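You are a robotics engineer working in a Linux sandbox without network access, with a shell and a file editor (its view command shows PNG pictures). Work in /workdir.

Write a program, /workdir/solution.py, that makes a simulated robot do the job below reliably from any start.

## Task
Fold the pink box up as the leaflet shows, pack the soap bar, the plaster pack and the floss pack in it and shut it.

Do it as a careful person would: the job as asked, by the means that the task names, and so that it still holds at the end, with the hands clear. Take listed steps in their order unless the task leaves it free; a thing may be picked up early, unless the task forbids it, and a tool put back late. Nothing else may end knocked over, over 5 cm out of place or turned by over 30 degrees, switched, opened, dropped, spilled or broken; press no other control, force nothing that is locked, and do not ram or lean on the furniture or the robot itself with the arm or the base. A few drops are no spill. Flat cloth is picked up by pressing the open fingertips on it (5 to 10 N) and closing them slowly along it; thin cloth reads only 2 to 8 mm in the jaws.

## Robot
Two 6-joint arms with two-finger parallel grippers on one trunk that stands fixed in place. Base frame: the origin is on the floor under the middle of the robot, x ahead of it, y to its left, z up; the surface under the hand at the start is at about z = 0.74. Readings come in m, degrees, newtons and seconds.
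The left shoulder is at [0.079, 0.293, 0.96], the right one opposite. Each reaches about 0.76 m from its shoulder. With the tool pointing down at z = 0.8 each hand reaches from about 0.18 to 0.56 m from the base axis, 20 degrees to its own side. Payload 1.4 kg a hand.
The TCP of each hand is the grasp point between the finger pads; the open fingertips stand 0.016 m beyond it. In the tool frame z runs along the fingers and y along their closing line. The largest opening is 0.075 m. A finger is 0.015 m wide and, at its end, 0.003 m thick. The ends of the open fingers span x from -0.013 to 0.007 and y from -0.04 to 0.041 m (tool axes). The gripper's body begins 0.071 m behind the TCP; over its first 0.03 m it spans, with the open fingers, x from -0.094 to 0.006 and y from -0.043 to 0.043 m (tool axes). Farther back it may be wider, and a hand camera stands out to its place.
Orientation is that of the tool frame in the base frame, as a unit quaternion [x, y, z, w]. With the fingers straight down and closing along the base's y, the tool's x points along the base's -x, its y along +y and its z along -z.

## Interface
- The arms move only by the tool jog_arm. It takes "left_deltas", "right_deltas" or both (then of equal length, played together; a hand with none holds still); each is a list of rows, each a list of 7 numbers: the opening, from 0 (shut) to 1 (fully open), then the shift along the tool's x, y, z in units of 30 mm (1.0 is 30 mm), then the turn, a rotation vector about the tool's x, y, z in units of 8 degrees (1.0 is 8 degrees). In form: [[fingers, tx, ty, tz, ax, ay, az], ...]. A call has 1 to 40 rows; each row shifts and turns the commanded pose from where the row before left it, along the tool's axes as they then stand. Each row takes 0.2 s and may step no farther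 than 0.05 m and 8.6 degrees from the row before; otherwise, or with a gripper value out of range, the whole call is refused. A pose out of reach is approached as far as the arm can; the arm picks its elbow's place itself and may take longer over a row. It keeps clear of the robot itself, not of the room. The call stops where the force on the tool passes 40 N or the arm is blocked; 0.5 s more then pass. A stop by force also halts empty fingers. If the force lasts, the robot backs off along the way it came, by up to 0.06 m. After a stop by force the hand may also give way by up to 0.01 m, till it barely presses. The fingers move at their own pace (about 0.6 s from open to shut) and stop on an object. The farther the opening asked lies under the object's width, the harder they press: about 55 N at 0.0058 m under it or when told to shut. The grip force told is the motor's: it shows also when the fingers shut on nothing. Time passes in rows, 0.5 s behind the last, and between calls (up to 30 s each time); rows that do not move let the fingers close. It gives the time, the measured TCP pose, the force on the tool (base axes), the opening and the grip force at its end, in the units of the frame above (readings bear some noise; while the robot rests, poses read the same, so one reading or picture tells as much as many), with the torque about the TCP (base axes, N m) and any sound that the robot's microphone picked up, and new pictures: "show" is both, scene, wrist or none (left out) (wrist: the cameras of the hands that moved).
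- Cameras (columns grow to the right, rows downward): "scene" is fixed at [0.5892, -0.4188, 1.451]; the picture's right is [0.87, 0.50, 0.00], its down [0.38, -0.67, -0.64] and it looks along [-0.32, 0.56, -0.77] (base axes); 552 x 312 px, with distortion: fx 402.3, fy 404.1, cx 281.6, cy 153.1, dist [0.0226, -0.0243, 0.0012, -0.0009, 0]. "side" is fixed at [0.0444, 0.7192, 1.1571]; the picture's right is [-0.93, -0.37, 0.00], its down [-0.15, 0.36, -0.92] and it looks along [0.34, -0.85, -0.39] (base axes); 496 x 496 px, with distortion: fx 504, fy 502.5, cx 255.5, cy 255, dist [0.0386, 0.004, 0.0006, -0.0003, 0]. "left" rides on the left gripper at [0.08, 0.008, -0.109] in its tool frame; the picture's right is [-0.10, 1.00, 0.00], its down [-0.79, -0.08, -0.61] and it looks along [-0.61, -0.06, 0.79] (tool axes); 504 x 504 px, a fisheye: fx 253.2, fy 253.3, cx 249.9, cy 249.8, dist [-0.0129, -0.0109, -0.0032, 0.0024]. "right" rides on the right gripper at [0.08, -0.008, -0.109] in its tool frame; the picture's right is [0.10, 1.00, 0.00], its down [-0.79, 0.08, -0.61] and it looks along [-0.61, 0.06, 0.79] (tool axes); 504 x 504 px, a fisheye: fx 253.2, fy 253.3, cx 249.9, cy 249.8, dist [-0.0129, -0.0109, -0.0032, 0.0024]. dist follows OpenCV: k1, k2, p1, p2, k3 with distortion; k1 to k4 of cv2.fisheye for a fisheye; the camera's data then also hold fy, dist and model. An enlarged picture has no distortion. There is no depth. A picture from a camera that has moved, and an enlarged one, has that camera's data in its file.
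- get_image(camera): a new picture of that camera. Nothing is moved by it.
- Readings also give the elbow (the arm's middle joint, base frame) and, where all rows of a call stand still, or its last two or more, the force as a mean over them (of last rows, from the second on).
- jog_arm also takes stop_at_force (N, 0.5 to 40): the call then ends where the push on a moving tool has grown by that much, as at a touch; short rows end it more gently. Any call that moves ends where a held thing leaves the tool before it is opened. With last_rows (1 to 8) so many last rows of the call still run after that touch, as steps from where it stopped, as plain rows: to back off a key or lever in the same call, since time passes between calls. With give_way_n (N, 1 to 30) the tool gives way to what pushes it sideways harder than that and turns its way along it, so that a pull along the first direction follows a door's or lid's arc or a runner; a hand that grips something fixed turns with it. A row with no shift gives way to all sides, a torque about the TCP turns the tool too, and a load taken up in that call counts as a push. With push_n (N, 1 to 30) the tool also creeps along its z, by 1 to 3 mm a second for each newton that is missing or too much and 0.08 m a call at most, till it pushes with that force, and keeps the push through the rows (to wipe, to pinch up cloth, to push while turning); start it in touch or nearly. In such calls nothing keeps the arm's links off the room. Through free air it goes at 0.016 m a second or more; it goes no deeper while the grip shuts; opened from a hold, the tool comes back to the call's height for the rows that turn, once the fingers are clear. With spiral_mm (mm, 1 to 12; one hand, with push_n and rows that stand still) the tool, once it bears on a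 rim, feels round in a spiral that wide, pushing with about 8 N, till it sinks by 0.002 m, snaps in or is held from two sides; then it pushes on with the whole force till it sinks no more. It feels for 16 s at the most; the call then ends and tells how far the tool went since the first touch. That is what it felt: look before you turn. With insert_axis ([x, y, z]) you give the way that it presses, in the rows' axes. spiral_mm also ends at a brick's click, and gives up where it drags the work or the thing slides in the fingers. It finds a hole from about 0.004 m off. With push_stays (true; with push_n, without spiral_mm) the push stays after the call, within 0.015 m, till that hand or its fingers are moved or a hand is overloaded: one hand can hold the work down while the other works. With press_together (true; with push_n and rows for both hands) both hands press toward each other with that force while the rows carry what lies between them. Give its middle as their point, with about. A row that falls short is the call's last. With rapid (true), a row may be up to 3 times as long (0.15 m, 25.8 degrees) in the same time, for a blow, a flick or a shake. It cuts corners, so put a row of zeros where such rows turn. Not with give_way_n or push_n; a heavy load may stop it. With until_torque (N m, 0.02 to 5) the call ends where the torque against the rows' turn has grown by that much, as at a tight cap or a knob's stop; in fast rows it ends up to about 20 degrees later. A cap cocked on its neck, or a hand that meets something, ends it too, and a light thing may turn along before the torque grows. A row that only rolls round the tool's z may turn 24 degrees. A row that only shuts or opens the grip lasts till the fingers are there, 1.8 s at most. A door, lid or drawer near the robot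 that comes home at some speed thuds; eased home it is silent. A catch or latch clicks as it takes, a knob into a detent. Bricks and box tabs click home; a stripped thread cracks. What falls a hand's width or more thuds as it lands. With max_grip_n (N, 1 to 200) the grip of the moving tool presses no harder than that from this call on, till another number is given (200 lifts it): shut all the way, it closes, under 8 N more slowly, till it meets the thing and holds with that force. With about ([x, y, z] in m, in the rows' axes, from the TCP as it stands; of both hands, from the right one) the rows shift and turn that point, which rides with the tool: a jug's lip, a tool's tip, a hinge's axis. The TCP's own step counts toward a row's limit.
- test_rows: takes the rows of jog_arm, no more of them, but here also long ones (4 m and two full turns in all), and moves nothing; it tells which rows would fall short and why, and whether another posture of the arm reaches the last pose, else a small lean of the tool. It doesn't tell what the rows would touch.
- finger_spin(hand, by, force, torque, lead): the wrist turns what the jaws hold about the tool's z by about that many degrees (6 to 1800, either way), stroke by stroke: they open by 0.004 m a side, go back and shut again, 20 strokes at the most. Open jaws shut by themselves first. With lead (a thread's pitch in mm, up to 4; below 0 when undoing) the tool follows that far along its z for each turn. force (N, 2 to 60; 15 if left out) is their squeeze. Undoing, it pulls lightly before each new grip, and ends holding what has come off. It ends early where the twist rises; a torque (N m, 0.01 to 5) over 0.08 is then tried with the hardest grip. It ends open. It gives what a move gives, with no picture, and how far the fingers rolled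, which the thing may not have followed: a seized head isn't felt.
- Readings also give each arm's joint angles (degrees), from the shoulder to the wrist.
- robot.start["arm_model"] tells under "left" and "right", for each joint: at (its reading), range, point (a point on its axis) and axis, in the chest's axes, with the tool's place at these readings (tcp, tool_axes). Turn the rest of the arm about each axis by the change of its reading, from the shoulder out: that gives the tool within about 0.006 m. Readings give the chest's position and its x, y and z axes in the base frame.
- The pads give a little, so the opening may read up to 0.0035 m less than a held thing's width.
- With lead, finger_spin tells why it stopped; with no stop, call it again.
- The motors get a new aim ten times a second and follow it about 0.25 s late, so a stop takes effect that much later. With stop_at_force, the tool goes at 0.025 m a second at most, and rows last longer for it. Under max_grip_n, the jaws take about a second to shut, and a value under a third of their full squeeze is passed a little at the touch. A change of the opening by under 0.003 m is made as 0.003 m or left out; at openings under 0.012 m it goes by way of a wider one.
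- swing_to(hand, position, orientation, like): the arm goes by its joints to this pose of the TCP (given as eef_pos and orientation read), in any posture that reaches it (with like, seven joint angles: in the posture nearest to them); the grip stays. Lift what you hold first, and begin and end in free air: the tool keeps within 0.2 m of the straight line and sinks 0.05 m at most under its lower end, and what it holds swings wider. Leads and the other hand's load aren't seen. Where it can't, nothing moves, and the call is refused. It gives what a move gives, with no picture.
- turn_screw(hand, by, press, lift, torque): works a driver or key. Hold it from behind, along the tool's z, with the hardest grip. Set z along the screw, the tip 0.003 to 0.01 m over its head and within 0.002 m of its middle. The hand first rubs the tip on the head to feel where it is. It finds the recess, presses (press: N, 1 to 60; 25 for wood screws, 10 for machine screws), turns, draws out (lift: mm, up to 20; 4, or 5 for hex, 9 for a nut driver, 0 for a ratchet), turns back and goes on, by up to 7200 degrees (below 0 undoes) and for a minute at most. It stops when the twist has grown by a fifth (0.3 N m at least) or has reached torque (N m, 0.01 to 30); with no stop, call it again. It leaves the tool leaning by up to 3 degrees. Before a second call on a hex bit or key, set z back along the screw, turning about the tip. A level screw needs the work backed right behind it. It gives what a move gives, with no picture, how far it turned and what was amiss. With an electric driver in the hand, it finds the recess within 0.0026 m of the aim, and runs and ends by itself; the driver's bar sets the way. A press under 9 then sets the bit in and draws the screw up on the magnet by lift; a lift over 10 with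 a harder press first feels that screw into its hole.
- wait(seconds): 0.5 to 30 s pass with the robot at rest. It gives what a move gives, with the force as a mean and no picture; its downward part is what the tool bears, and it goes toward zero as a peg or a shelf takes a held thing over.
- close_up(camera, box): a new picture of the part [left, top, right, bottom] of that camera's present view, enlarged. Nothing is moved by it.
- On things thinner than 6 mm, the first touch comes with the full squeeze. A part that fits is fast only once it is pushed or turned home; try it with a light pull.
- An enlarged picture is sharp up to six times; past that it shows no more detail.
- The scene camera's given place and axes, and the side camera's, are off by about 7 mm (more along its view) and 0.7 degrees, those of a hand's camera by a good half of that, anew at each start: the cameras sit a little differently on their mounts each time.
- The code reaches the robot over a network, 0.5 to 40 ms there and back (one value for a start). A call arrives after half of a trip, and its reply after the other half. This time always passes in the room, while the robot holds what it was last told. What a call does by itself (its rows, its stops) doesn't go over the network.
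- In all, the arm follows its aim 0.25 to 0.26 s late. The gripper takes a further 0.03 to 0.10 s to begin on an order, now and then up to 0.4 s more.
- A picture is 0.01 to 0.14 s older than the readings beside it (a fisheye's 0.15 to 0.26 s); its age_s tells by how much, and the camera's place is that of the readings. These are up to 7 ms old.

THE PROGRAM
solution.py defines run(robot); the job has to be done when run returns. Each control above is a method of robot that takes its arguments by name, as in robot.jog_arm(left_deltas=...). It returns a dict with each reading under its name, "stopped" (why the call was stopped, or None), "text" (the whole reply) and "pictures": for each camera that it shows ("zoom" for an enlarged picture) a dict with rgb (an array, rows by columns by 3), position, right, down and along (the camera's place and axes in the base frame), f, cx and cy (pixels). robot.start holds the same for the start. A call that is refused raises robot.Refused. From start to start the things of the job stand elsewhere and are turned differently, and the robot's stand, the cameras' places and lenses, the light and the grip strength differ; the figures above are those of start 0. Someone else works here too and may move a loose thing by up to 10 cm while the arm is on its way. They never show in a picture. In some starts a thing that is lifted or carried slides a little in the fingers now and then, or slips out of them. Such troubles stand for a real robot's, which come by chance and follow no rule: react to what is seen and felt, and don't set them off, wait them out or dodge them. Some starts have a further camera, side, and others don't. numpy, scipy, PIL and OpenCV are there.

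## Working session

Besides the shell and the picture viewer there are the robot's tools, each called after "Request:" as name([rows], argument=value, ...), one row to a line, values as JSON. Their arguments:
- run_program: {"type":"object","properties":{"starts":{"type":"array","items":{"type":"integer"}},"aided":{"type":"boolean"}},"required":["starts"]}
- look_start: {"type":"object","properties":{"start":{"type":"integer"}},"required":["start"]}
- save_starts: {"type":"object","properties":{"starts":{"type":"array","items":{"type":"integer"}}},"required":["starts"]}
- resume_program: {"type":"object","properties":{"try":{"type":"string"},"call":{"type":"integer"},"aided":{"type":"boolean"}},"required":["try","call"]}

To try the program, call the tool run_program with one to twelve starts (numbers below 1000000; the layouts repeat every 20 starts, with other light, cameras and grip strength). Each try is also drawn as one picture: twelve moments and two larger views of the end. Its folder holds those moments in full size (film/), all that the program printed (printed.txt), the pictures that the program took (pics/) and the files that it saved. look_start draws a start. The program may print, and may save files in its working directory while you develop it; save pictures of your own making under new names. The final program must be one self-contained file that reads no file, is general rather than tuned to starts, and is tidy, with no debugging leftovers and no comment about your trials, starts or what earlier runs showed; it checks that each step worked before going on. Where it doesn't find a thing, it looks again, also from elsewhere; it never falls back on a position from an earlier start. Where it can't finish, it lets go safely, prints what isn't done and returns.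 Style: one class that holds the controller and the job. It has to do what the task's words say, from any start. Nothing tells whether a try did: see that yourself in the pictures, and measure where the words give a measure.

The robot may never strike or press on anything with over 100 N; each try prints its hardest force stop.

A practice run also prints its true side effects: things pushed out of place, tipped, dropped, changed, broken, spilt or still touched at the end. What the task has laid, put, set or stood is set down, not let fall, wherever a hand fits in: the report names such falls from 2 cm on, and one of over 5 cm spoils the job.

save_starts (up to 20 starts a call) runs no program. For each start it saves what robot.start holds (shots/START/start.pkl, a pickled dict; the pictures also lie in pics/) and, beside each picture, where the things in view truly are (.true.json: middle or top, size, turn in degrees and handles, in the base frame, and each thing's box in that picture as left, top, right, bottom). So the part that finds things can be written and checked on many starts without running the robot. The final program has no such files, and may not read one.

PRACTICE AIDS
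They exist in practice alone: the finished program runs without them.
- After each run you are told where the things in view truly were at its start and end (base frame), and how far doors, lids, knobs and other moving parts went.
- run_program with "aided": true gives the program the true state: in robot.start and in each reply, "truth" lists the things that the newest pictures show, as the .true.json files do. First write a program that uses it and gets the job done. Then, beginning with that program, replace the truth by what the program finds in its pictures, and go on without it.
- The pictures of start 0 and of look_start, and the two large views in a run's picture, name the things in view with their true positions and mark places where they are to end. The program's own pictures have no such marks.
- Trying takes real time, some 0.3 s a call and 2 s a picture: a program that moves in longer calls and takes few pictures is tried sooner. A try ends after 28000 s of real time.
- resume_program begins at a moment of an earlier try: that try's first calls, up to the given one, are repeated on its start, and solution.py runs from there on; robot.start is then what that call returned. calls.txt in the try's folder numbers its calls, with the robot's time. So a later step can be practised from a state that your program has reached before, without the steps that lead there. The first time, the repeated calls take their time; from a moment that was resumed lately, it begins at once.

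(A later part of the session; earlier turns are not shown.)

```bash
cd /workdir && cat src/10_arm.py
```

```text
class BoxPacker:
    """Controller for the two arms, estimator of the box and of the arms' errors, and the job itself."""

    def __init__(self, robot):
        self.robot = robot
        self.reading = robot.start
        self.model = robot.start["arm_model"]
        self.chest = frame(robot.start["chest position"], np.array(robot.start["chest axes"]).T)
        self.command = {hand: self.read_pose(hand) for hand in HANDS}
        self.opening = {hand: OPENING for hand in HANDS}
        self.joints = {hand: self.read_joints(hand) for hand in HANDS}
        self.slack = {hand: np.zeros(6) for hand in HANDS}
        self.mount = {hand: np.linalg.inv(self.read_pose(hand)) @ given_camera(robot.start["pictures"][hand])
                      for hand in HANDS}
        self.adrift, self.clicks = set(), 0
        self.goods, self.packed, self.carried = {}, {}, None
        self.table_edge, self.row_end, self.site = None, None, None
        self.state = np.zeros(STATES)
        spread = np.zeros(STATES)
        spread[BOX] = 0.01, 0.01, 0.003, 0.03
        for hand in HANDS:
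            for kind, values in ARM_PRIOR.items():
                spread[ARM[hand][kind]] = values
        for place in FIXED.values():
            spread[place] = [0.006] * 3 + [0.01] * 3
        self.covariance = np.diag(spread ** 2)

    # ---------------------------------------------------------------- kinematics

    def read_pose(self, hand):
        return frame(self.reading[hand + "_eef_pos"], Rotation.from_quat(self.reading[hand + "_orientation"]).as_matrix())

    def read_joints(self, hand):
        return np.radians(self.reading[hand + "_joint angles"])[JOINTS]

    def forward(self, hand, joints):
        """Tool pose, and a point on and the direction of each joint's axis."""
        model = self.model[hand]
        pose, points, axes = self.chest, [], []
        for angle, j in zip(joints, JOINTS):
            point, axis = np.array(model["point"][j]), unit(model["axis"][j])
            points.append(carry(pose, point))
            axes.append(pose[:3, :3] @ axis)
            rotation = exp_turn(axis * (angle - np.radians(model["at"][j])))
            pose = pose @ frame(point - rotation @ point, rotation)
        return pose @ frame(model["tcp"], np.array(model["tool_axes"]).T), np.array(points), np.array(axes)

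    def inverse(self, hand, pose, seed):
        """Joint angles near the seed that give the pose; None where there are none."""
        joints = np.array(seed)
        for _ in range(25):
            now, points, axes = self.forward(hand, joints)
            miss = np.r_[pose[:3, 3] - now[:3, 3], log_turn(pose[:3, :3] @ now[:3, :3].T)]
            if np.abs(miss).max() < 2e-4:
                return joints
            jacobian = np.vstack([np.cross(axes, now[:3, 3] - points).T, axes.T])
            step = np.linalg.solve(jacobian.T @ jacobian + 1e-5 * np.eye(6), jacobian.T @ miss)
            joints = joints + step * min(1.0, 0.5 / np.abs(step).max())
        return None

    def joint_room(self, hand, joints):
        """Degrees left to the nearest joint limit; the stretched elbow counts as one."""
        if joints is None:
            return -90.0
        low, high = np.array(self.model[hand]["range"], float)[JOINTS].T
        low[2] = max(low[2], 20.0)
        return min((np.degrees(joints) - low).min(), (high - np.degrees(joints)).min())

    def error_factors(self, hand, joints):
        """What each kind of joint error is multiplied by in this posture."""
        tool, points, axes = self.forward(hand, joints)
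        masses = [(1.4, points[1:3].mean(0)), (1.0, points[2:4].mean(0)), (0.45, points[4]), (0.4, points[5]),
                  (0.7, carry(tool, [-0.04, 0, -0.1]))]
        torque = np.array([sum(mass * 9.81 * np.cross(UP, centre - points[j]) @ axes[j]
                               for mass, centre in masses[max(j - 1, 0):]) for j in range(6)])
        middle = np.radians([35, 35, 90, 35, 90, 0])
        return {"zero": np.ones(6), "gain": joints - middle, "sag": torque - [0, 10, 5, 0, 0, 0],
                "play": self.slack[hand], "local": np.ones(6)}

    def true_tool(self, hand, joints, about=None):
        """Where the tool truly is at these joint readings.

        With about (a point in the tool frame) also the derivative of its shift and turn by the state.
        """
        places, factors = ARM[hand], self.error_factors(hand, joints)
        tool, points, axes = self.forward(hand, joints + sum(self.state[places[k]] * f for k, f in factors.items()))
        foot = frame(points[0], np.eye(3))
        tool = foot @ nudge(self.state[places["foot"]]) @ np.linalg.inv(foot) @ tool
        if about is None:
            return tool
        point = carry(tool, about)
        by_joint = np.vstack([np.cross(axes, point - points).T, axes.T])
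        derivative = np.zeros((6, STATES))
        for kind, factor in factors.items():
            derivative[:, places[kind]] = by_joint * factor
        derivative[:, places["foot"]] = np.block([[np.eye(3), -skew(point - points[0])], [np.zeros((3, 3)), np.eye(3)]])
        return tool, derivative

    def tool(self, hand):
        return self.true_tool(hand, self.joints[hand])

    def as_read(self, hand, pose, seed):
        """The reading, and its joint angles, at which the tool truly stands at this pose."""
        aim, joints = pose, seed
        for _ in range(2):
            joints = self.inverse(hand, aim, joints)
            if joints is None:
                return aim, None
            aim = pose @ np.linalg.inv(self.true_tool(hand, joints)) @ self.forward(hand, joints)[0]
        return aim, self.inverse(hand, aim, joints)

    def travelled(self, hand, joints):
        """Note a change of posture: the gears' play goes to one side, and local errors are forgotten."""
        change = joints - self.joints[hand]
        self.joints[hand] = joints
        self.slack[hand] = np.clip(self.slack[hand] - change / 0.005, -1, 1)
        place, keep = ARM[hand]["local"], np.exp(-np.linalg.norm(change) / 1.0)
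        self.state[place] *= keep
        self.covariance[place] *= keep
        self.covariance[:, place] *= keep
        self.covariance[place, place] += np.diag((1 - keep ** 2) * np.square(ARM_PRIOR["local"]))

    def reach(self, hand, pose):
        """Joint angles for a true pose, whatever the arm's present posture; None where there are none."""
        foot = self.forward(hand, self.joints[hand])[1][0]
        bearing = np.arctan2(pose[1, 3] - foot[1], pose[0, 3] - foot[0])
        twist = wrapped(bearing - np.arctan2(-pose[1, 0], -pose[0, 0]))
        side = 1 if hand == "right" else -1
        joints = self.as_read(hand, pose, [side * bearing, 0.6, 1.6, 0.6, 1.6, side * twist])[1]
        return joints if self.joint_room(hand, joints) > 2 else None

    def leaning(self, hand, pose):
        """The pose, leaned away from the arm's foot by as little as brings it within reach."""
        across = np.cross(pose[:3, 3] - self.forward(hand, self.joints[hand])[1][0], UP)
        for lean in (0, 5, 10, 15, 20, 25, 30, 40, 50, -10, -20):
            leaned = frame(pose[:3, 3], turn(across, lean) @ pose[:3, :3])
            if self.reach(hand, leaned) is not None:
                return leaned
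        raise Failed(f"the {hand} arm cannot reach {np.round(pose[:3, 3], 3).tolist()}")

    def adapted(self, hand, aim):
        """The aim, leaned if the arm cannot get there from its present posture."""
        joints = self.as_read(hand, aim.pose, self.joints[hand])[1]
        return aim if self.joint_room(hand, joints) > 1 else aim._replace(pose=self.leaning(hand, aim.pose))

    # ---------------------------------------------------------------- motion

    def take_reading(self, reply):
        self.reading = reply
        self.clicks += reply.get("heard", "").count("click")
        for hand in HANDS:
            joints = self.inverse(hand, self.read_pose(hand), self.read_joints(hand))
            self.travelled(hand, self.read_joints(hand) if joints is None else joints)
        if reply.get("stopped"):
            self.command = {hand: self.read_pose(hand) for hand in HANDS}
            self.adrift |= set(HANDS)

    def wait(self, seconds):
        self.take_reading(self.robot.wait(seconds=seconds))

    def jog(self, steps, **options):
        """Command each hand's list of (pose as read, opening), one a row. Returns whether all rows ran."""
        for first in range(0, len(next(iter(steps.values()))), 40):
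            rows, poses = {hand: [] for hand in steps}, {hand: [self.command[hand]] for hand in steps}
            for hand in steps:
                for pose, width in steps[hand][first:first + 40]:
                    step = np.linalg.inv(poses[hand][-1]) @ pose
                    shift, twist = step[:3, 3], log_turn(step[:3, :3])
                    rows[hand].append([float(v) for v in (width / OPENING, *(shift / 0.03), *(np.degrees(twist) / 8))])
                    poses[hand].append(poses[hand][-1] @ nudge(np.r_[shift, twist]))
            reply = self.robot.jog_arm(**{hand + "_deltas": rows[hand] for hand in steps}, **options)
            short = re.search(r"out of reach.*?row (\d+)", reply["text"])
            for hand in steps:
                done = int(short[1]) - 1 if short else len(rows[hand])
                self.command[hand], self.opening[hand] = poses[hand][done], rows[hand][min(done, len(rows[hand]) - 1)][0] * OPENING
            self.take_reading(reply)
            if reply["stopped"] or short:
                self.adrift |= set(steps)
                return False
        return True

    def swing(self, hand, pose):
        """Go by the joints to a true pose in free air; this also makes the commanded pose known again after a stop."""
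        pose, joints = self.as_read(hand, pose, self.reach(hand, pose))
        reply = self.robot.swing_to(hand=hand, position=pose[:3, 3].tolist(), like=np.insert(np.degrees(joints), 2, 0).tolist(),
                                    orientation=Rotation.from_matrix(pose[:3, :3]).as_quat().tolist())
        self.command[hand] = pose
        self.adrift.discard(hand)
        self.take_reading(reply)

    def pressing(self, hand, joints, pushes):
        """The pose to command so that the soft joints, held at these angles, give these pushes."""
        _, points, axes = self.forward(hand, joints)
        torque = sum(np.cross(axes, point - points) @ force for force, point in pushes)
        return self.forward(hand, joints + torque * COMPLIANCE)[0]

    def command_for(self, hand, aim):
        """The command under which the soft joints come to rest at the aim, pressing as it asks."""
        pose, joints = self.as_read(hand, aim.pose, self.joints[hand])
        if self.joint_room(hand, joints) < 0.5:
            raise Failed(f"the {hand} arm cannot reach {np.round(aim.pose[:3, 3], 3).tolist()}")
        self.travelled(hand, joints)
        return self.pressing(hand, joints, aim.pushes) if aim.pushes else pose

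    def move_both(self, plans, pace=30, **options):
        """Take the hands through their aims together, along straight lines, by at most pace (mm) a row."""
        steps = {hand: [(self.command[hand], self.opening[hand])] for hand in plans}
        for aims in zip(*plans.values()):
            legs = {hand: (*steps[hand][-1], self.command_for(hand, aim), aim.width) for hand, aim in zip(plans, aims)}
            gaps = np.array([gap(start, end) for start, _, end, _ in legs.values()])
            count = max(1, int(np.ceil((gaps / [pace * MM, 8]).max())))
            for hand, (start, first, end, last) in legs.items():
                steps[hand] += [(between(start, end, share), last if min(first, last) == 0 else first + share * (last - first))
                                for share in np.arange(1, count + 1) / count]
        return self.jog({hand: rows[1:] for hand, rows in steps.items()}, **options)

    def move(self, hand, aims, pace=30, **options):
        return self.move_both({hand: aims}, pace, **options)

    def insist(self, hand, aim):
        """Go to the aim, although card that gives way between the fingers stops the arm."""
        for _ in range(8):
            if self.move(hand, [aim], 5):
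                return True
            if "held thing" not in self.reading["text"]:
                break
        return False

    def settle(self, hand, aim, within=0.7 * MM):
        """Work against the joints' friction until the tool rests at the aim."""
        for _ in range(3):
            miss = aim.pose[:3, 3] - self.tool(hand)[:3, 3]
            if np.linalg.norm(miss) < within:
                return
            shifted = frame(np.clip(miss, -6 * MM, 6 * MM), np.eye(3)) @ self.command[hand]
            self.jog({hand: [(shifted, self.opening[hand])]})

    def follow(self, hand, aims, pace=6):
        """Go through the aims one by one, making up at each for what the load held the tool back at the last."""
        offset = np.zeros(3)
        for aim in aims:
            self.move(hand, [aim._replace(pose=frame(offset, np.eye(3)) @ aim.pose)], pace)
            offset = np.clip(offset + 0.7 * (aim.pose[:3, 3] - self.tool(hand)[:3, 3]), -15 * MM, 15 * MM)

    def jaws(self, hand, width, force=200):
        """Open or shut the fingers, squeezing with no more than the force. Returns the opening reached."""
        self.jog({hand: [(self.command[hand], min(width, OPENING))]}, max_grip_n=force)
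        return self.width(hand)

    def width(self, hand):
        return self.reading[hand + "_width"] / MM

    def raised(self, hand, pose, height, out=0.0):
        rise = max(0.0, self.state[2] + height * MM - pose[2, 3])
        return self.leaning(hand, frame([out, 0, rise], np.eye(3)) @ pose)

    def regain(self, hand, height):
        """Lift a hand after a stop, farther out where the robot's body is in the way, and make its command known again."""
        for out in (0, 0.05, 0.1):
            pose = self.raised(hand, self.tool(hand), height, out)
            if self.move(hand, [Aim(pose, self.opening[hand], ())], 45):
                break
        self.swing(hand, pose)

    def travel(self, hand, aim, height=None):
        """Go up to the height (by default one that clears the box), across by the joints, and down to the aim."""
        height = height or (200 if self.angle("back wall") > 10 else 120)
        if hand in self.adrift:
            self.regain(hand, height)
        start, end = self.raised(hand, self.tool(hand), height), self.raised(hand, aim.pose, height)
        first, last = self.reach(hand, start), self.reach(hand, end)
        count = max(1, int(np.ceil(np.abs(last - first).max() / 0.25)))
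        across = [self.true_tool(hand, first + (last - first) * k / count) for k in range(1, count + 1)]
        aims = [Aim(start, self.opening[hand], ())] + [Aim(pose, aim.width, ()) for pose in across] + [aim]
        if not self.move(hand, aims, 45) or gap(self.tool(hand), aim.pose)[0] > 25 * MM:
            self.adrift.add(hand)
            raise Failed(f"the {hand} hand has not got to where it was sent")

    def ease(self, hand, rise=0, back=0):
        """Stop pressing where the hand now is, then lift it and draw its fingers back along their length (mm)."""
        here = drawn_back(Aim(self.tool(hand), self.opening[hand], ()), 0, 0.15 * np.clip(self.reading[hand + "_force"][2], 0, 25))
        aims = [here] + [drawn_back(here, back, rise)] * bool(rise or back)
        self.move(hand, [self.adapted(hand, aim) for aim in aims], 20)

    def park(self, hand, height=None):
        side = 1 if hand == "left" else -1
        pose = frame([0.29, side * 0.36, self.state[2] + 0.24], stance(-side * 45, 5))
        if hand in self.adrift or gap(self.tool(hand), pose)[0] > 0.03:
            self.travel(hand, Aim(pose, self.opening[hand], ()), height)

    def aim(self, point, axes, width=0, finger=0, force=None, other_force=None):
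        """Aim that puts a fingertip (1 or -1; 0 for their middle) at a point of the box frame.

        That fingertip presses with the force, and the opposite one with the other force.
        """
        box, point = box_frame(self.state), np.array(point, float)
        tip = TIP + finger * width / 2 * Y
        pose = box @ frame((point - axes @ tip) * MM, axes) @ np.diag([1, np.sign(self.state[HANDED]), 1, 1])
        places = (force, point), (other_force, point - axes[:, 1] * finger * width)
        return Aim(pose, width, [(box[:3, :3] @ push, carry(box, at * MM)) for push, at in places if push is not None])

    def hand_at(self, end):
        """The hand on the side of the box's lid (1) or of its front (-1)."""
        return "left" if end * np.cos(self.state[3]) > 0 else "right"

    def within_reach(self, hand, aims):
        return all(self.reach(hand, aim.pose) is not None for aim in aims)

    def clear_of_robot(self, hand, aim):
        """Whether the command for an aim that presses, which lies beyond the aim, keeps off the robot's plate."""
        joints = self.reach(hand, aim.pose)
        return joints is not None and self.leeway(aim._replace(pose=self.pressing(hand, joints, aim.pushes)), ROBOT_PLATE) > 3

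    def fingertip(self, hand, finger=0):
        """Where a fingertip is in the box frame."""
        tip = (TIP + np.sign(self.state[HANDED]) * finger * self.width(hand) / 2 * Y) * MM
        return carry(np.linalg.inv(box_frame(self.state)) @ self.tool(hand), tip) / MM
```

```bash
cd /workdir && cat src/40_lid.py src/45_pack.py src/50_job.py
```

```text
    def fold_lid(self):
        for stage, names in (("far wing", ("flap", "far wing")), ("near wing", ("near wing",))):
            if any(self.angle(name) < FOLDS[name].least for name in names):
                self.make_room(stage, 1)
                for name in names:
                    self.crease(name)

    def lift_lid(self, hand, top=60):
        """Take the flap and swing the lid and the back wall up by it, so that a finger fits under them."""
        flap = self.angle("flap")

        def grip(angle):
            (c, s), (cf, sf) = polar(angle), polar(angle + flap)
            return np.array([0, 81.6 + 202 * c + 17 * cf, 1.5 + 202 * s + 17 * sf]), stance(0, 20, angle + flap - 90)

        def held(angle, pull):
            c, s = polar(angle)
            return self.aim(*grip(angle), force=pull * np.array([0, c - s, s + c]))

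        self.grip_wall(hand, *grip(0), 25, 30)
        self.move(hand, [held(angle, 1.5) for angle in np.linspace(5, top, 8)], 12)
        self.wait(4)
        self.move(hand, [held(angle, 0) for angle in np.linspace(top, 0.65 * (top - 20), 4)], 12)
        self.let_go(hand, 30, 35)
        self.expect("back wall", 0.65 * (top - 25), 6)
        self.expect("lid", 0, 3)

    def behind_lid(self, angle, radius, width, push=0.0, roll=-68):
        """Aim that sets the upper fingertip behind the lid, at an angle and a radius about the back wall's crease."""
        c, s = polar(angle)
        point = np.array([0, 81.6 + radius * c + 3 * s, 1.5 + radius * s - 3 * c])
        return self.aim(point, stance(0, 10, roll), width, -1, push * np.array([0, -s, 0.5 * c]))

    def raise_back(self):
        """Stand the back wall up, with the lid on it, while the other hand holds the base down."""
        lifter, holder = self.hand_at(1), self.hand_at(-1)
        self.make_room("packing", 1)
        self.bring_within_reach()
        self.park(lifter)
        self.press_on(holder, 0, 15, stance(90, 33), 18)
        self.lift_lid(lifter)
        self.travel(lifter, self.behind_lid(14, 255, 26), 150)
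        path = (14, 178), (30, 178), (46, 170), (48, 110), (52, 72)
        self.move(lifter, [self.behind_lid(angle, radius, 26) for angle, radius in path], 12)
        self.follow(lifter, [self.behind_lid(angle, 66, 26, 3) for angle in (65, 78, 88, 92)])
        self.wait(5)
        self.move(lifter, [self.behind_lid(angle, radius, 26) for angle, radius in ((85, 66), (60, 68), (40, 85), (20, 255))], 15)
        self.expect("lid", 2, 5)
        self.ease(holder, 70)
        self.inspect(holder, "back wall", 43)
        if self.angle("back wall") < 28:
            raise Failed("the back wall does not stay up")

    def over_lid(self, lid, push=0.0, width=60):
        """Aim that backs the back wall with one fingertip and holds the lid that far above level with the other."""
        c, s = polar(lid)
        lower = np.array([0, 84.6, 44])
        roll = lid + np.degrees(np.arcsin((3 + 6.5 * c - 3 * s) / width))
        return self.aim(lower, stance(0, 10, -roll), width, 1, -push * Y, 2.3 * np.array([0, -s, -c]))

    def on_flap(self, lid, flap, clear=0.0):
        """A point outside the flap, and the way into it there, with the lid that far above level."""
        c, s = polar(flap - lid)
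        inward = np.array([0, s, -c])
        hinge = np.array([0, 81.6, 50.5]) + 152.9 * np.array([0, -1, 1]) * np.r_[0, polar(lid)]
        return hinge + 30 * np.array([0, -c, -s]) - (2.5 + clear) * inward, inward

    def hold_ridge(self, hand):
        """Lay the shut fingers across the front wall's ridge and press the box onto the table by it."""
        axes = stance(0, 10, 62)
        self.travel(hand, self.aim((0, -105, 85), axes))
        self.look(hand)
        above = self.aim((0, -67, 61), axes)
        self.move(hand, [above])
        self.settle(hand, above, 1.5 * MM)
        self.move(hand, [self.aim((0, -66, 53), axes, force=-down * UP) for down in (2, 9)], 8)
        if self.fingertip(hand)[2] < 42:
            raise Failed("the hand has missed the front wall's ridge")

    def lower_lid(self, closer, tucker):
        """Bring the lid over with its wings inside the sides, while the other hand holds the box."""
        self.hold_ridge(tucker)
        self.travel(closer, self.behind_lid(20, 255, 26), 190)
        self.move(closer, [self.behind_lid(angle, radius, 26) for angle, radius in ((30, 150), (40, 90), (50, 70))], 15)
        self.follow(closer, [self.behind_lid(angle, 66, 26, 2.5) for angle in (65, 78, 90)])
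        self.follow(closer, [self.over_lid(lid, 1, width) for lid, width in ((64, 40), (60, 60), (52, 60), (45, 60), (38, 60), (31, 60), (24, 60))])
        self.move(closer, [self.over_lid(24, 0.5)], 6)
        self.ease(tucker, 5, 55)

    def tuck_flap(self, closer, tucker):
        """Fold the flap in past square while the lid comes down, so that it enters behind the inner wall."""
        tuck = stance(0, 10, 35)
        self.move(tucker, [self.aim((0, -118, 105), tuck)])
        point, inward = self.on_flap(24, 60, 8)
        self.move(tucker, [self.aim(point, tuck)])
        backed, offset = self.fingertip(closer, 1)[1], np.zeros(3)
        for lid, flap, push in ((24, 70, 1), (23, 84, 2), (22, 98, 3), (21, 110, 3.5), (17, 109, 3.5), (13.5, 106, 3.5)):
            point, inward = self.on_flap(lid, flap, -0.8 * push)
            self.move_both({tucker: [self.aim(point + offset, tuck, force=push * unit(inward + Y))], closer: [self.over_lid(lid, 0.4 * push)]}, 5)
            point[1] += self.fingertip(closer, 1)[1] - backed
            offset = np.clip(offset + 0.7 * (point - self.fingertip(tucker)), -15, 15)
        self.move_both({tucker: [self.aim(point + (0, -14, 2), tuck)], closer: [self.over_lid(9, 0)]}, 5)

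    def press_home(self, closer, tucker):
        top = stance(0, 10, 30)
        self.move(tucker, [self.aim((0, -100, 100), top), self.aim((0, -43, 95), top)])
        self.move_both({tucker: [self.aim((0, -46, 70), top, force=-2 * UP), self.aim((0, -48, 52), top, force=-9 * UP)],
                        closer: [self.over_lid(6), self.over_lid(1)]}, 6)
        self.wait(5)
        height = self.fingertip(tucker)[2]
        self.ease(closer, 60)
        self.ease(tucker, 50)
        if height > 56:
            raise Failed("the lid does not go down")

    def shut(self):
        closer, tucker = self.hand_at(1), self.hand_at(-1)
        self.keep_site()
        self.park(closer)
        self.lower_lid(closer, tucker)
        self.tuck_flap(closer, tucker)
        self.press_home(closer, tucker)
        self.park(closer)
        for name, degrees in (("back wall", 88), ("flap", 86), ("far wing", 91), ("near wing", 91)):
            self.expect(name, degrees, 3)
        self.travel(tucker, self.aim((-20, -90, 110), stance(0, 15, 20), OPENING))
        self.wait(3)
        self.inspect(tucker, "lid", 93)
        self.park(tucker)
        if self.angle("back wall") + self.angle("lid") < 172:
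            raise Failed("the lid does not stay shut")

    # ---------------------------------------------------------------- packing

    def in_slot(self, name, lean, height, force=None):
        """Aim over a thing's place in the box; the hand leans less than it is asked to where its camera needs the room."""
        while lean > 8 and self.leeway(self.aim((*SLOTS[name], 7), stance(0, lean)), ROBOT_PLATE) < 9:
            lean -= 4
        return self.aim((*SLOTS[name], height), stance(0, lean), force=force)

    def in_box(self, name):
        """Where a thing lies in the box frame: x and y (mm), and the degrees by which it lies askew."""
        x, y, _ = carry(np.linalg.inv(box_frame(self.state)), self.top_of(name).mean(0)) / MM
        return np.array([x, y, np.degrees(wrapped(self.goods[name][2] - self.state[3], np.pi))])

    def is_inside(self, name):
        return np.abs(self.in_box(name)[:2]).max() < 65

    def agape(self, name):
        return GOODS[name][1] + (12 if self.is_inside(name) else 23)

    def plan_grasp(self, name, place, obstacles, margin):
        """A hand, its turn against the thing and its lean with which the thing can be taken at this place and set in the box."""
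        for lean, hand in product((20, 15, 25, 30), self.hands_for(place)):
            out = np.r_[unit(place[:2] - self.foot(hand)), 0]
            facing = np.pi * (out @ exp_turn(UP * place[2]) @ X < 0)
            for turned in (facing, facing + np.pi):
                aims = [self.over_good(place + out * margin * MM, place[2] + turned + np.radians(skewed), lean, height, self.agape(name))
                        for height in (4, 72, 38, 100, 125, 150) for skewed in (-margin / 2, margin / 2)]
                if (self.within_reach(hand, aims[:4] + [self.in_slot(name, lean, height) for height in (7, 72)])
                        and min(self.leeway(aim, obstacles) for aim in aims) > 2 + margin / 3):
                    return hand, turned, lean
        return None

    def handy_place(self, name, obstacles):
        """The nearest place to which a thing can be slid so that a hand can take it."""
        start, low = self.goods[name], obstacles[obstacles[:, 2] < self.state[2] + 0.04, :2]
        moves = np.array(list(product(np.arange(-150, 46, 15) * MM, np.arange(-180, 181, 30) * MM, np.radians([0, 20, -20, 40, -40, 60, -60]))))
        for move in sorted(moves, key=lambda move: np.linalg.norm(move * (0.7, 1, 0.1))):
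            tops = [self.top_of(name, start + share * move) for share in (0.3, 0.55, 0.8, 1)]
            if (min(np.linalg.norm(top[:, None, :2] - low, axis=-1).min() for top in tops) > 12 * MM
                    and tops[-1][:, 0].max() < self.row_end + 5 * MM and self.plan_grasp(name, start + move, obstacles, 15)):
                return start + move
        raise Failed(f"there is no place at which the {name} could be taken")

    def bring_within_reach(self):
        """Slide those things nearer that could not be taken where they lie once the lid is up."""
        for name in sorted(self.goods, key=lambda name: abs(self.goods[name][1] - self.state[1])):
            for _ in range(3):
                lying, self.state[FOLD["back wall"]] = self.state[FOLD["back wall"]], np.radians(45)
                obstacles, self.state[FOLD["back wall"]] = self.obstacles(name), lying
                if self.plan_grasp(name, self.goods[name], obstacles, 5) is None:
                    self.drag(name, self.handy_place(name, obstacles))

    def grasp(self, name, hand, turned, lean):
        """Take a thing across its width. Returns whether the fingers hold it."""
        def over(height, width):
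            return self.over_good(self.goods[name], self.goods[name][2] + turned, lean, height + 3 * self.is_inside(name), width)

        self.go_over(hand, over(72, OPENING))
        if not self.sight(hand, name, self.is_inside(name)):
            return False
        high, above, down = (over(height, self.agape(name)) for height in (66, 30, 4))
        if not self.within_reach(hand, [high, above, down]):
            return False
        self.move(hand, [high, above], 20)
        self.settle(hand, above, 1.5 * MM)
        self.move(hand, [down], 8)
        self.settle(hand, down, 1.5 * MM)
        if gap(self.tool(hand), down.pose)[0] < 8 * MM and abs(self.jaws(hand, 0, 10) - GOODS[name][1] - 2) < 9:
            self.carried = hand, down._replace(width=0)
            return True
        self.jaws(hand, down.width)
        self.ease(hand, 70)
        return False

    def carry_path(self, name, hand, turned, lean):
        """The lowest way from where a thing is held to over its place in the box that keeps the hand off the lid."""
        place, box, obstacles = self.goods[name], box_frame(self.state), self.obstacles(name)
        yaw, end = place[2] + turned, self.in_slot(name, lean, 72)
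        twist = wrapped(np.arctan2(box[1, 0], box[0, 0]) - yaw)
        ways = [[self.over_good(place, yaw, lean, 72, 0),
                 self.over_good(place[:2] - max(self.in_box(name)[1] - level, 0) * MM * box[:2, 1], yaw + share * twist, lean, height, 0)]
                for height, level, share in product((72, 95), (40, 10), (0.2, 0, 0.4))]
        for way in ways + [[self.over_good(place, yaw, lean, height, 0) for height in (72, 210)] + [self.in_slot(name, lean, 210)]]:
            with suppress(Failed):
                poses = [self.leaning(hand, aim.pose) for aim in way] + [end.pose]
                passed = [Aim(between(a, b, part), 50, ()) for a, b in zip(poses, poses[1:]) for part in np.linspace(0.1, 1, 10)]
                if min(self.leeway(aim, obstacles) for aim in passed) > (8 if len(way) == 2 else 0) and self.within_reach(hand, passed[2::3]):
                    return [Aim(pose, 0, ()) for pose in poses]
        raise Failed(f"there is no free way to carry the {name}")

    def put_in(self, name, hand, turned, lean):
        """Carry the held thing over the far side, set it down in the box and see where it has come to lie."""
        width = self.width(hand)
        if self.move(hand, self.carry_path(name, hand, turned, lean), 20) and self.width(hand) > width - 6:
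            self.look(hand)
            over = self.in_slot(name, lean, 35)
            if self.move(hand, [self.in_slot(name, lean, 66), over], 12):
                self.settle(hand, over, 1.5 * MM)
                self.move(hand, [self.in_slot(name, lean, 7, force=-1.5 * UP)], 6)
        held = self.width(hand) > width - 6
        self.jaws(hand, width + 8)
        self.carried = None
        self.goods[name] = np.r_[carry(self.tool(hand), TIP * MM)[:2], self.state[3]]
        here = Aim(self.tool(hand), width + 8, ())
        self.move(hand, [self.adapted(hand, aim) for aim in (drawn_back(here, 0, 3), drawn_back(here, 0, 75), drawn_back(here, 0, 90)._replace(width=OPENING))], 15)
        self.sight(hand, name, held and self.is_inside(name))

    def pack_good(self, name):
        """Put a thing in the box. Where it comes to lie off its place, it is taken up again, twice at the most."""
        corrections = 0
        for _ in range(10):
            obstacles = self.obstacles(name)
            plan = self.plan_grasp(name, self.goods[name], obstacles, 0)
            if self.is_inside(name):
                if plan is None or corrections == 2 or (np.abs(self.in_box(name) - (*SLOTS[name], 0)) < (6, 9, 12)).all():
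                    self.packed[name] = self.goods.pop(name)
                    return
                corrections += 1
            if plan is None:
                self.drag(name, self.handy_place(name, obstacles))
            elif self.grasp(name, *plan):
                self.put_in(name, *plan)
        raise Failed(f"the {name} cannot be packed")

    def pack(self):
        self.keep_site()
        for name in sorted(self.goods, key=lambda name: abs(self.goods[name][1] - self.state[1])):
            self.pack_good(name)

    # ---------------------------------------------------------------- the job

    def set_up(self):
        self.find_blank()
        self.calibrate()
        self.survey()

    def back_off(self):
        """Set down what is carried, let go of the box and park the hands."""
        if self.carried:
            (hand, aim), self.carried = self.carried, None
            self.travel(hand, aim, 72)
        for hand in HANDS:
            self.let_go(hand, self.width(hand) + 15)
        for hand in HANDS:
            self.park(hand, 200)

    def attempt(self, step, creases, tries=5):
        """Do a step, and after a mishap find the box again and begin the step anew. Returns whether it got done."""
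        for number in range(tries + 1):
            try:
                if number:
                    self.back_off()
                if number == tries:
                    break
                if number and step != self.set_up:
                    self.find_box(creases)
                step()
                return True
            except (Failed, self.robot.Refused) as trouble:
                print(f"Mishap: {trouble}.")
        return False

    def steps(self):
        """The steps of the job, each with the groups of creases that a mishap in it may leave at unknown angles."""
        sides, ears, wings = ([[name] for name in CREASES if name.endswith(kind)] for kind in ("side", "ear", ("wing", "flap")))
        lid = [["back wall", "lid"], ["flap"]]
        return [("find the box and the things", self.set_up, []),
                ("fold the sides up", self.fold_sides, sides),
                ("fold the ears in", self.fold_ears, sides + ears),
                ("roll the front wall", self.fold_front, [["front wall", "wall top"], ["wall top", "inner wall"]] + sides),
                ("crease the lid's wings and flap", self.fold_lid, wings),
                ("raise the back wall", self.raise_back, lid),
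                ("pack the things", self.pack, lid),
                ("shut the lid", self.shut, lid)]

    def do_job(self):
        steps = self.steps()
        for number, (_, step, creases) in enumerate(steps):
            if not self.attempt(step, creases):
                print("Not done:", "; ".join(words for words, _, _ in steps[number:]) + ".")
                return
        print("The box is folded, packed and shut.")


def run(robot):
    BoxPacker(robot).do_job()
```

```bash
cd /workdir && cat src/20_see.py
```

```text
    # ---------------------------------------------------------------- estimation

    def absorb(self, derivative, miss, noise):
        """Kalman update with measurements that miss their prediction by this much."""
        spread = derivative @ self.covariance @ derivative.T + np.diag(np.square(noise) * np.ones(len(miss)))
        gain = np.linalg.solve(spread, derivative @ self.covariance).T
        self.state += gain @ miss
        self.covariance -= gain @ spread @ gain.T

    def expect(self, name, degrees, doubt):
        """Forget what was known of a crease, and take it to stand within doubt of these degrees."""
        place = FOLD[name]
        self.state[place] = np.radians(degrees)
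        self.covariance[place], self.covariance[:, place] = 0, 0
        self.covariance[place, place] = np.radians(doubt) ** 2

    def unsettle(self, shift, degrees):
        """Allow for the box having been moved by about that much."""
        self.covariance[BOX, BOX] += np.diag([shift * MM, shift * MM, 0, np.radians(degrees)]) ** 2

    def angle(self, name):
        return np.degrees(self.state[FOLD[name]])

    def camera(self, name, picture):
        """A camera's true pose, and the derivative of its shift and turn by the state."""
        if name in FIXED:
            given, error = given_camera(picture), self.state[FIXED[name]]
            derivative = np.zeros((6, STATES))
            derivative[:, FIXED[name]] = np.eye(6)
            return frame(given[:3, 3] + error[:3], exp_turn(error[3:]) @ given[:3, :3]), derivative
        mount = self.mount[name] @ nudge(self.state[ARM[name]["mount"]])
        tool, derivative = self.true_tool(name, self.joints[name], about=mount[:3, 3])
        pose = tool @ mount
        derivative[:, ARM[name]["mount"]] = np.kron(np.eye(2), pose[:3, :3])
        return pose, derivative

    def find_fingertips(self, hand, picture):
        """Learn how the hand's camera sits on its mount from where it shows the open fingertips."""
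        bright = picture["rgb"].max(-1).astype(np.float32)
        along, across = np.arange(-26, 16, 0.25), np.arange(-18, 18, 0.25)
        place = ARM[hand]["mount"]
        for side in (-1, 1):
            tip = np.array([4.5 * MM, side * (self.reading[hand + "_width"] / 2 + 1.2 * MM), 16.5 * MM])
            mount = self.mount[hand] @ nudge(self.state[place])
            pixel = project(picture, mount, tip)
            ahead = unit(pixel - project(picture, mount, tip + np.array([0, side, -10]) * MM))
            aside = np.array([-ahead[1], ahead[0]])
            patch = sample(bright, pixel + along[:, None, None] * ahead + across[None, :, None] * aside)
            dark, light = np.percentile(patch, [4, 70])
            labels = cv2.connectedComponents((patch < (dark + light) / 2).astype(np.uint8))[1]
            if light < 1.6 * dark or not labels[0].any():
                continue
            finger = labels == np.bincount(labels[0][labels[0] > 0]).argmax()
            end = np.nonzero(finger.any(1))[0].max()
            near_end = finger[max(end - 12, 0):end - 4]
            if end < 20 or end > len(along) - 4 or near_end.sum(1).max() > 40:
                continue
            seen = pixel + along[end] * ahead + (near_end * across).sum() / near_end.sum() * aside
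            derivative = np.zeros((2, STATES))
            derivative[:, place] = np.array([project(picture, mount @ nudge(1e-4 * e), tip) - pixel for e in np.eye(6)]).T / 1e-4
            self.absorb(derivative, seen - pixel, 0.5)

    def visible_rims(self, shape, camera):
        """Sample points on the rims of the panels' faces that the camera sees."""
        poses, _ = panel_poses(shape)
        eye = camera[:3, 3]
        parts = []
        for index, (name, (points, normals, joined)) in enumerate(RIMS.items()):
            facing = np.sign(carry(np.linalg.inv(poses[name]), eye)[2])
            keep = joined == ""
            parts.append((np.full(keep.sum(), index), points[keep] + facing * CARD / 2 * UP, normals[keep]))
        owner, points, normals = (np.concatenate(column) for column in zip(*parts))
        stack = np.array(list(poses.values()))[owner]
        room = np.einsum("nij,nj->ni", stack[:, :3, :3], points) + stack[:, :3, 3]
        seen = np.ones(len(owner), bool)
        for index, name in enumerate(PANELS):
            back = np.linalg.inv(poses[name])
            local, origin = carry(back, room), carry(back, eye)
            behind = (local[:, 2] * np.sign(origin[2]) < -CARD) & (owner != index)
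            share = local[:, 2] / (local[:, 2] - origin[2] + 1e-12)
            seen &= ~(behind & on_panel(name, local + share[:, None] * (origin - local), 1.5 * MM))
        return owner[seen], points[seen], normals[seen]

    @staticmethod
    def rim_pixels(picture, camera, shape, owner, points):
        """Pixels of panel points and their derivative by the camera's pose and the box's shape."""
        poses, axes = panel_poses(shape)
        stack = np.array(list(poses.values()))[owner]
        room = np.einsum("nij,nj->ni", stack[:, :3, :3], points) + stack[:, :3, 3]
        pixels = project(picture, camera, room)
        by_point = np.stack([project(picture, camera, room + 1e-5 * e) - pixels for e in np.eye(3)], -1) / 1e-5
        motion = np.zeros((len(room), 3, 6 + SHAPE))
        motion[:, :, :3], motion[:, :, 6:9] = -np.eye(3), np.eye(3)
        for k, e in enumerate(np.eye(3)):
            motion[:, :, 3 + k] = -np.cross(e, room - camera[:3, 3])
        motion[:, :, 9] = np.cross(UP, room - shape[:3])
        for index, name in enumerate(PANELS):
            rows = owner == index
            while name != "base":
                motion[rows, :, 6 + FOLD[name]] = np.cross(axes[name][1], room[rows] - axes[name][0])
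                name = PANELS[name][0]
        return pixels, by_point @ motion

    @staticmethod
    def match_rims(layers, pixels, normals, reach):
        """Offset along each normal of the step from pink card to something else; nan where none shows."""
        offsets = np.arange(-reach - 4, reach + 4.01, 0.5)
        pinkness, light, redness = (sample(layer, pixels[:, None] + normals[:, None] * offsets[:, None]) for layer in layers)
        fits = (pinkness[:, :-16] > 0.07) & (pinkness[:, 16:] < 0.05) & (light[:, 16:] > 0.65 * light[:, :-16])
        step = np.nan_to_num(np.where(fits, redness[:, 6:-10] - redness[:, 10:-6], 0))
        rows, best = np.arange(len(step)), step.argmax(1)
        inside = np.clip(best, 1, step.shape[1] - 2)
        a, b, c = (step[rows, inside + k] for k in (-1, 0, 1))
        fine = np.clip(0.5 * (a - c) / np.minimum(a - 2 * b + c, -1e-6), -0.5, 0.5)
        return np.where((b > 8) & (best == inside), offsets[8:-8][inside] + 0.5 * fine, np.nan)

    def fit_picture(self, name, picture):
        """Fit the box's outline to a picture and update the state."""
        rgb = cv2.GaussianBlur(picture["rgb"].astype(np.float32), (0, 0), 0.7)
        redness = rgb[..., 0] - rgb[..., 1]
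        layers = redness / (rgb[..., 0] + rgb[..., 1] + 20), rgb.mean(-1), redness
        start, derivative = self.camera(name, picture)
        link = np.vstack([derivative, np.eye(SHAPE, STATES)])
        prior = link @ self.covariance @ link.T + np.diag([0.0003 ** 2] * 3 + [0.001 ** 2] * 3 + [1e-10] * SHAPE)
        firmness = np.linalg.inv(prior)
        change = np.zeros(6 + SHAPE)

        def shifted():
            return frame(start[:3, 3] + change[:3], exp_turn(change[3:6]) @ start[:3, :3]), self.state[:SHAPE] + change[6:]

        for reach in (30, 20, 12, 6, 4, 3):
            camera, shape = shifted()
            owner, points, outward = self.visible_rims(shape, camera)
            pixels, _ = self.rim_pixels(picture, camera, shape, owner, points)
            along = self.rim_pixels(picture, camera, shape, owner, points + MM * np.cross(UP, outward))[0] - pixels
            out = self.rim_pixels(picture, camera, shape, owner, points + MM * outward)[0] - pixels
            normals = np.c_[along[:, 1], -along[:, 0]] / (np.linalg.norm(along, axis=1)[:, None] + 1e-9)
            normals *= np.sign((normals * out).sum(1))[:, None]
            found = self.match_rims(layers, pixels, normals, reach)
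            good = np.isfinite(found)
            if good.sum() < 20:
                return
            owner, points, normals, targets = owner[good], points[good], normals[good], (pixels + found[:, None] * normals)[good]
            for _ in range(4):
                pixels, slope = self.rim_pixels(picture, *shifted(), owner, points)
                miss, slope = ((targets - pixels) * normals).sum(1), np.einsum("ni,nij->nj", normals, slope)
                width = max(0.7, reach / 5)
                weight = 1 / (1 + (miss / width) ** 2) / (1.5 * width) ** 2
                evidence = slope.T @ (slope * weight[:, None])
                change += np.linalg.solve(evidence + firmness, slope.T @ (weight * miss) - firmness @ change)
        gain = self.covariance @ link.T @ firmness
        self.state += gain @ change
        self.covariance -= gain @ (prior - np.linalg.inv(evidence + firmness)) @ gain.T
        self.covariance = (self.covariance + self.covariance.T) / 2

    def view(self, name):
        """A picture taken at rest, and the true pose of its camera."""
        self.wait(0.5)
        return self.placed(name, self.robot.get_image(camera=name)["pictures"][name])

    def placed(self, name, picture):
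        return View(picture, self.camera(name, picture)[0])

    def fit_view(self, name, view):
        """Fit the box to a view. Returns the misfit that is left."""
        self.fit_picture(name, view.picture)
        return misfit(self.placed(name, view.picture), self.state).sum()

    def look(self, hand, view=None):
        """Learn from a hand's camera how the box stands. Fails if it has been moved, so that the step begins anew."""
        view = view or self.view(hand)
        before = self.state.copy(), self.covariance.copy()
        miss = self.fit_view(hand, view)
        if miss > 0.04:
            fitted, self.state, self.covariance = (self.state, self.covariance), before[0].copy(), before[1].copy()
            self.search_box([view])
            if self.fit_view(hand, view) > 0.8 * miss:
                self.state, self.covariance = fitted if miss < 0.25 else before
            if miss >= 0.25 or np.linalg.norm(self.state[:2] - before[0][:2]) > 20 * MM:
                raise Failed("the box is not where it was")
        return self.placed(hand, view.picture)

    def choose_angles(self, names, views):
        """Take these creases to stand as they are believed to, unless other angles fit the views clearly better."""
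        def cost(angles):
            for name, degrees in zip(names, angles):
                self.expect(name, degrees, 8)
            return np.mean([misfit(view, self.state).sum() for view in views]) + 0.006 * (angles != believed)

        believed = tuple(map(self.angle, names))
        cost(min([believed, *product((0, 20, 40, 60, 80, 95), repeat=len(names))], key=cost))

    def inspect(self, hand, name, degrees):
        """Look whether a crease stands at about these degrees or has sprung back, and measure it."""
        view = self.view(hand)
        self.expect(name, degrees, 8)
        self.unsettle(2, 1)
        self.fit_picture(hand, view.picture)
        self.choose_angles([name], [self.placed(hand, view.picture)])
        self.unsettle(2, 1)
        self.look(hand, view)
```

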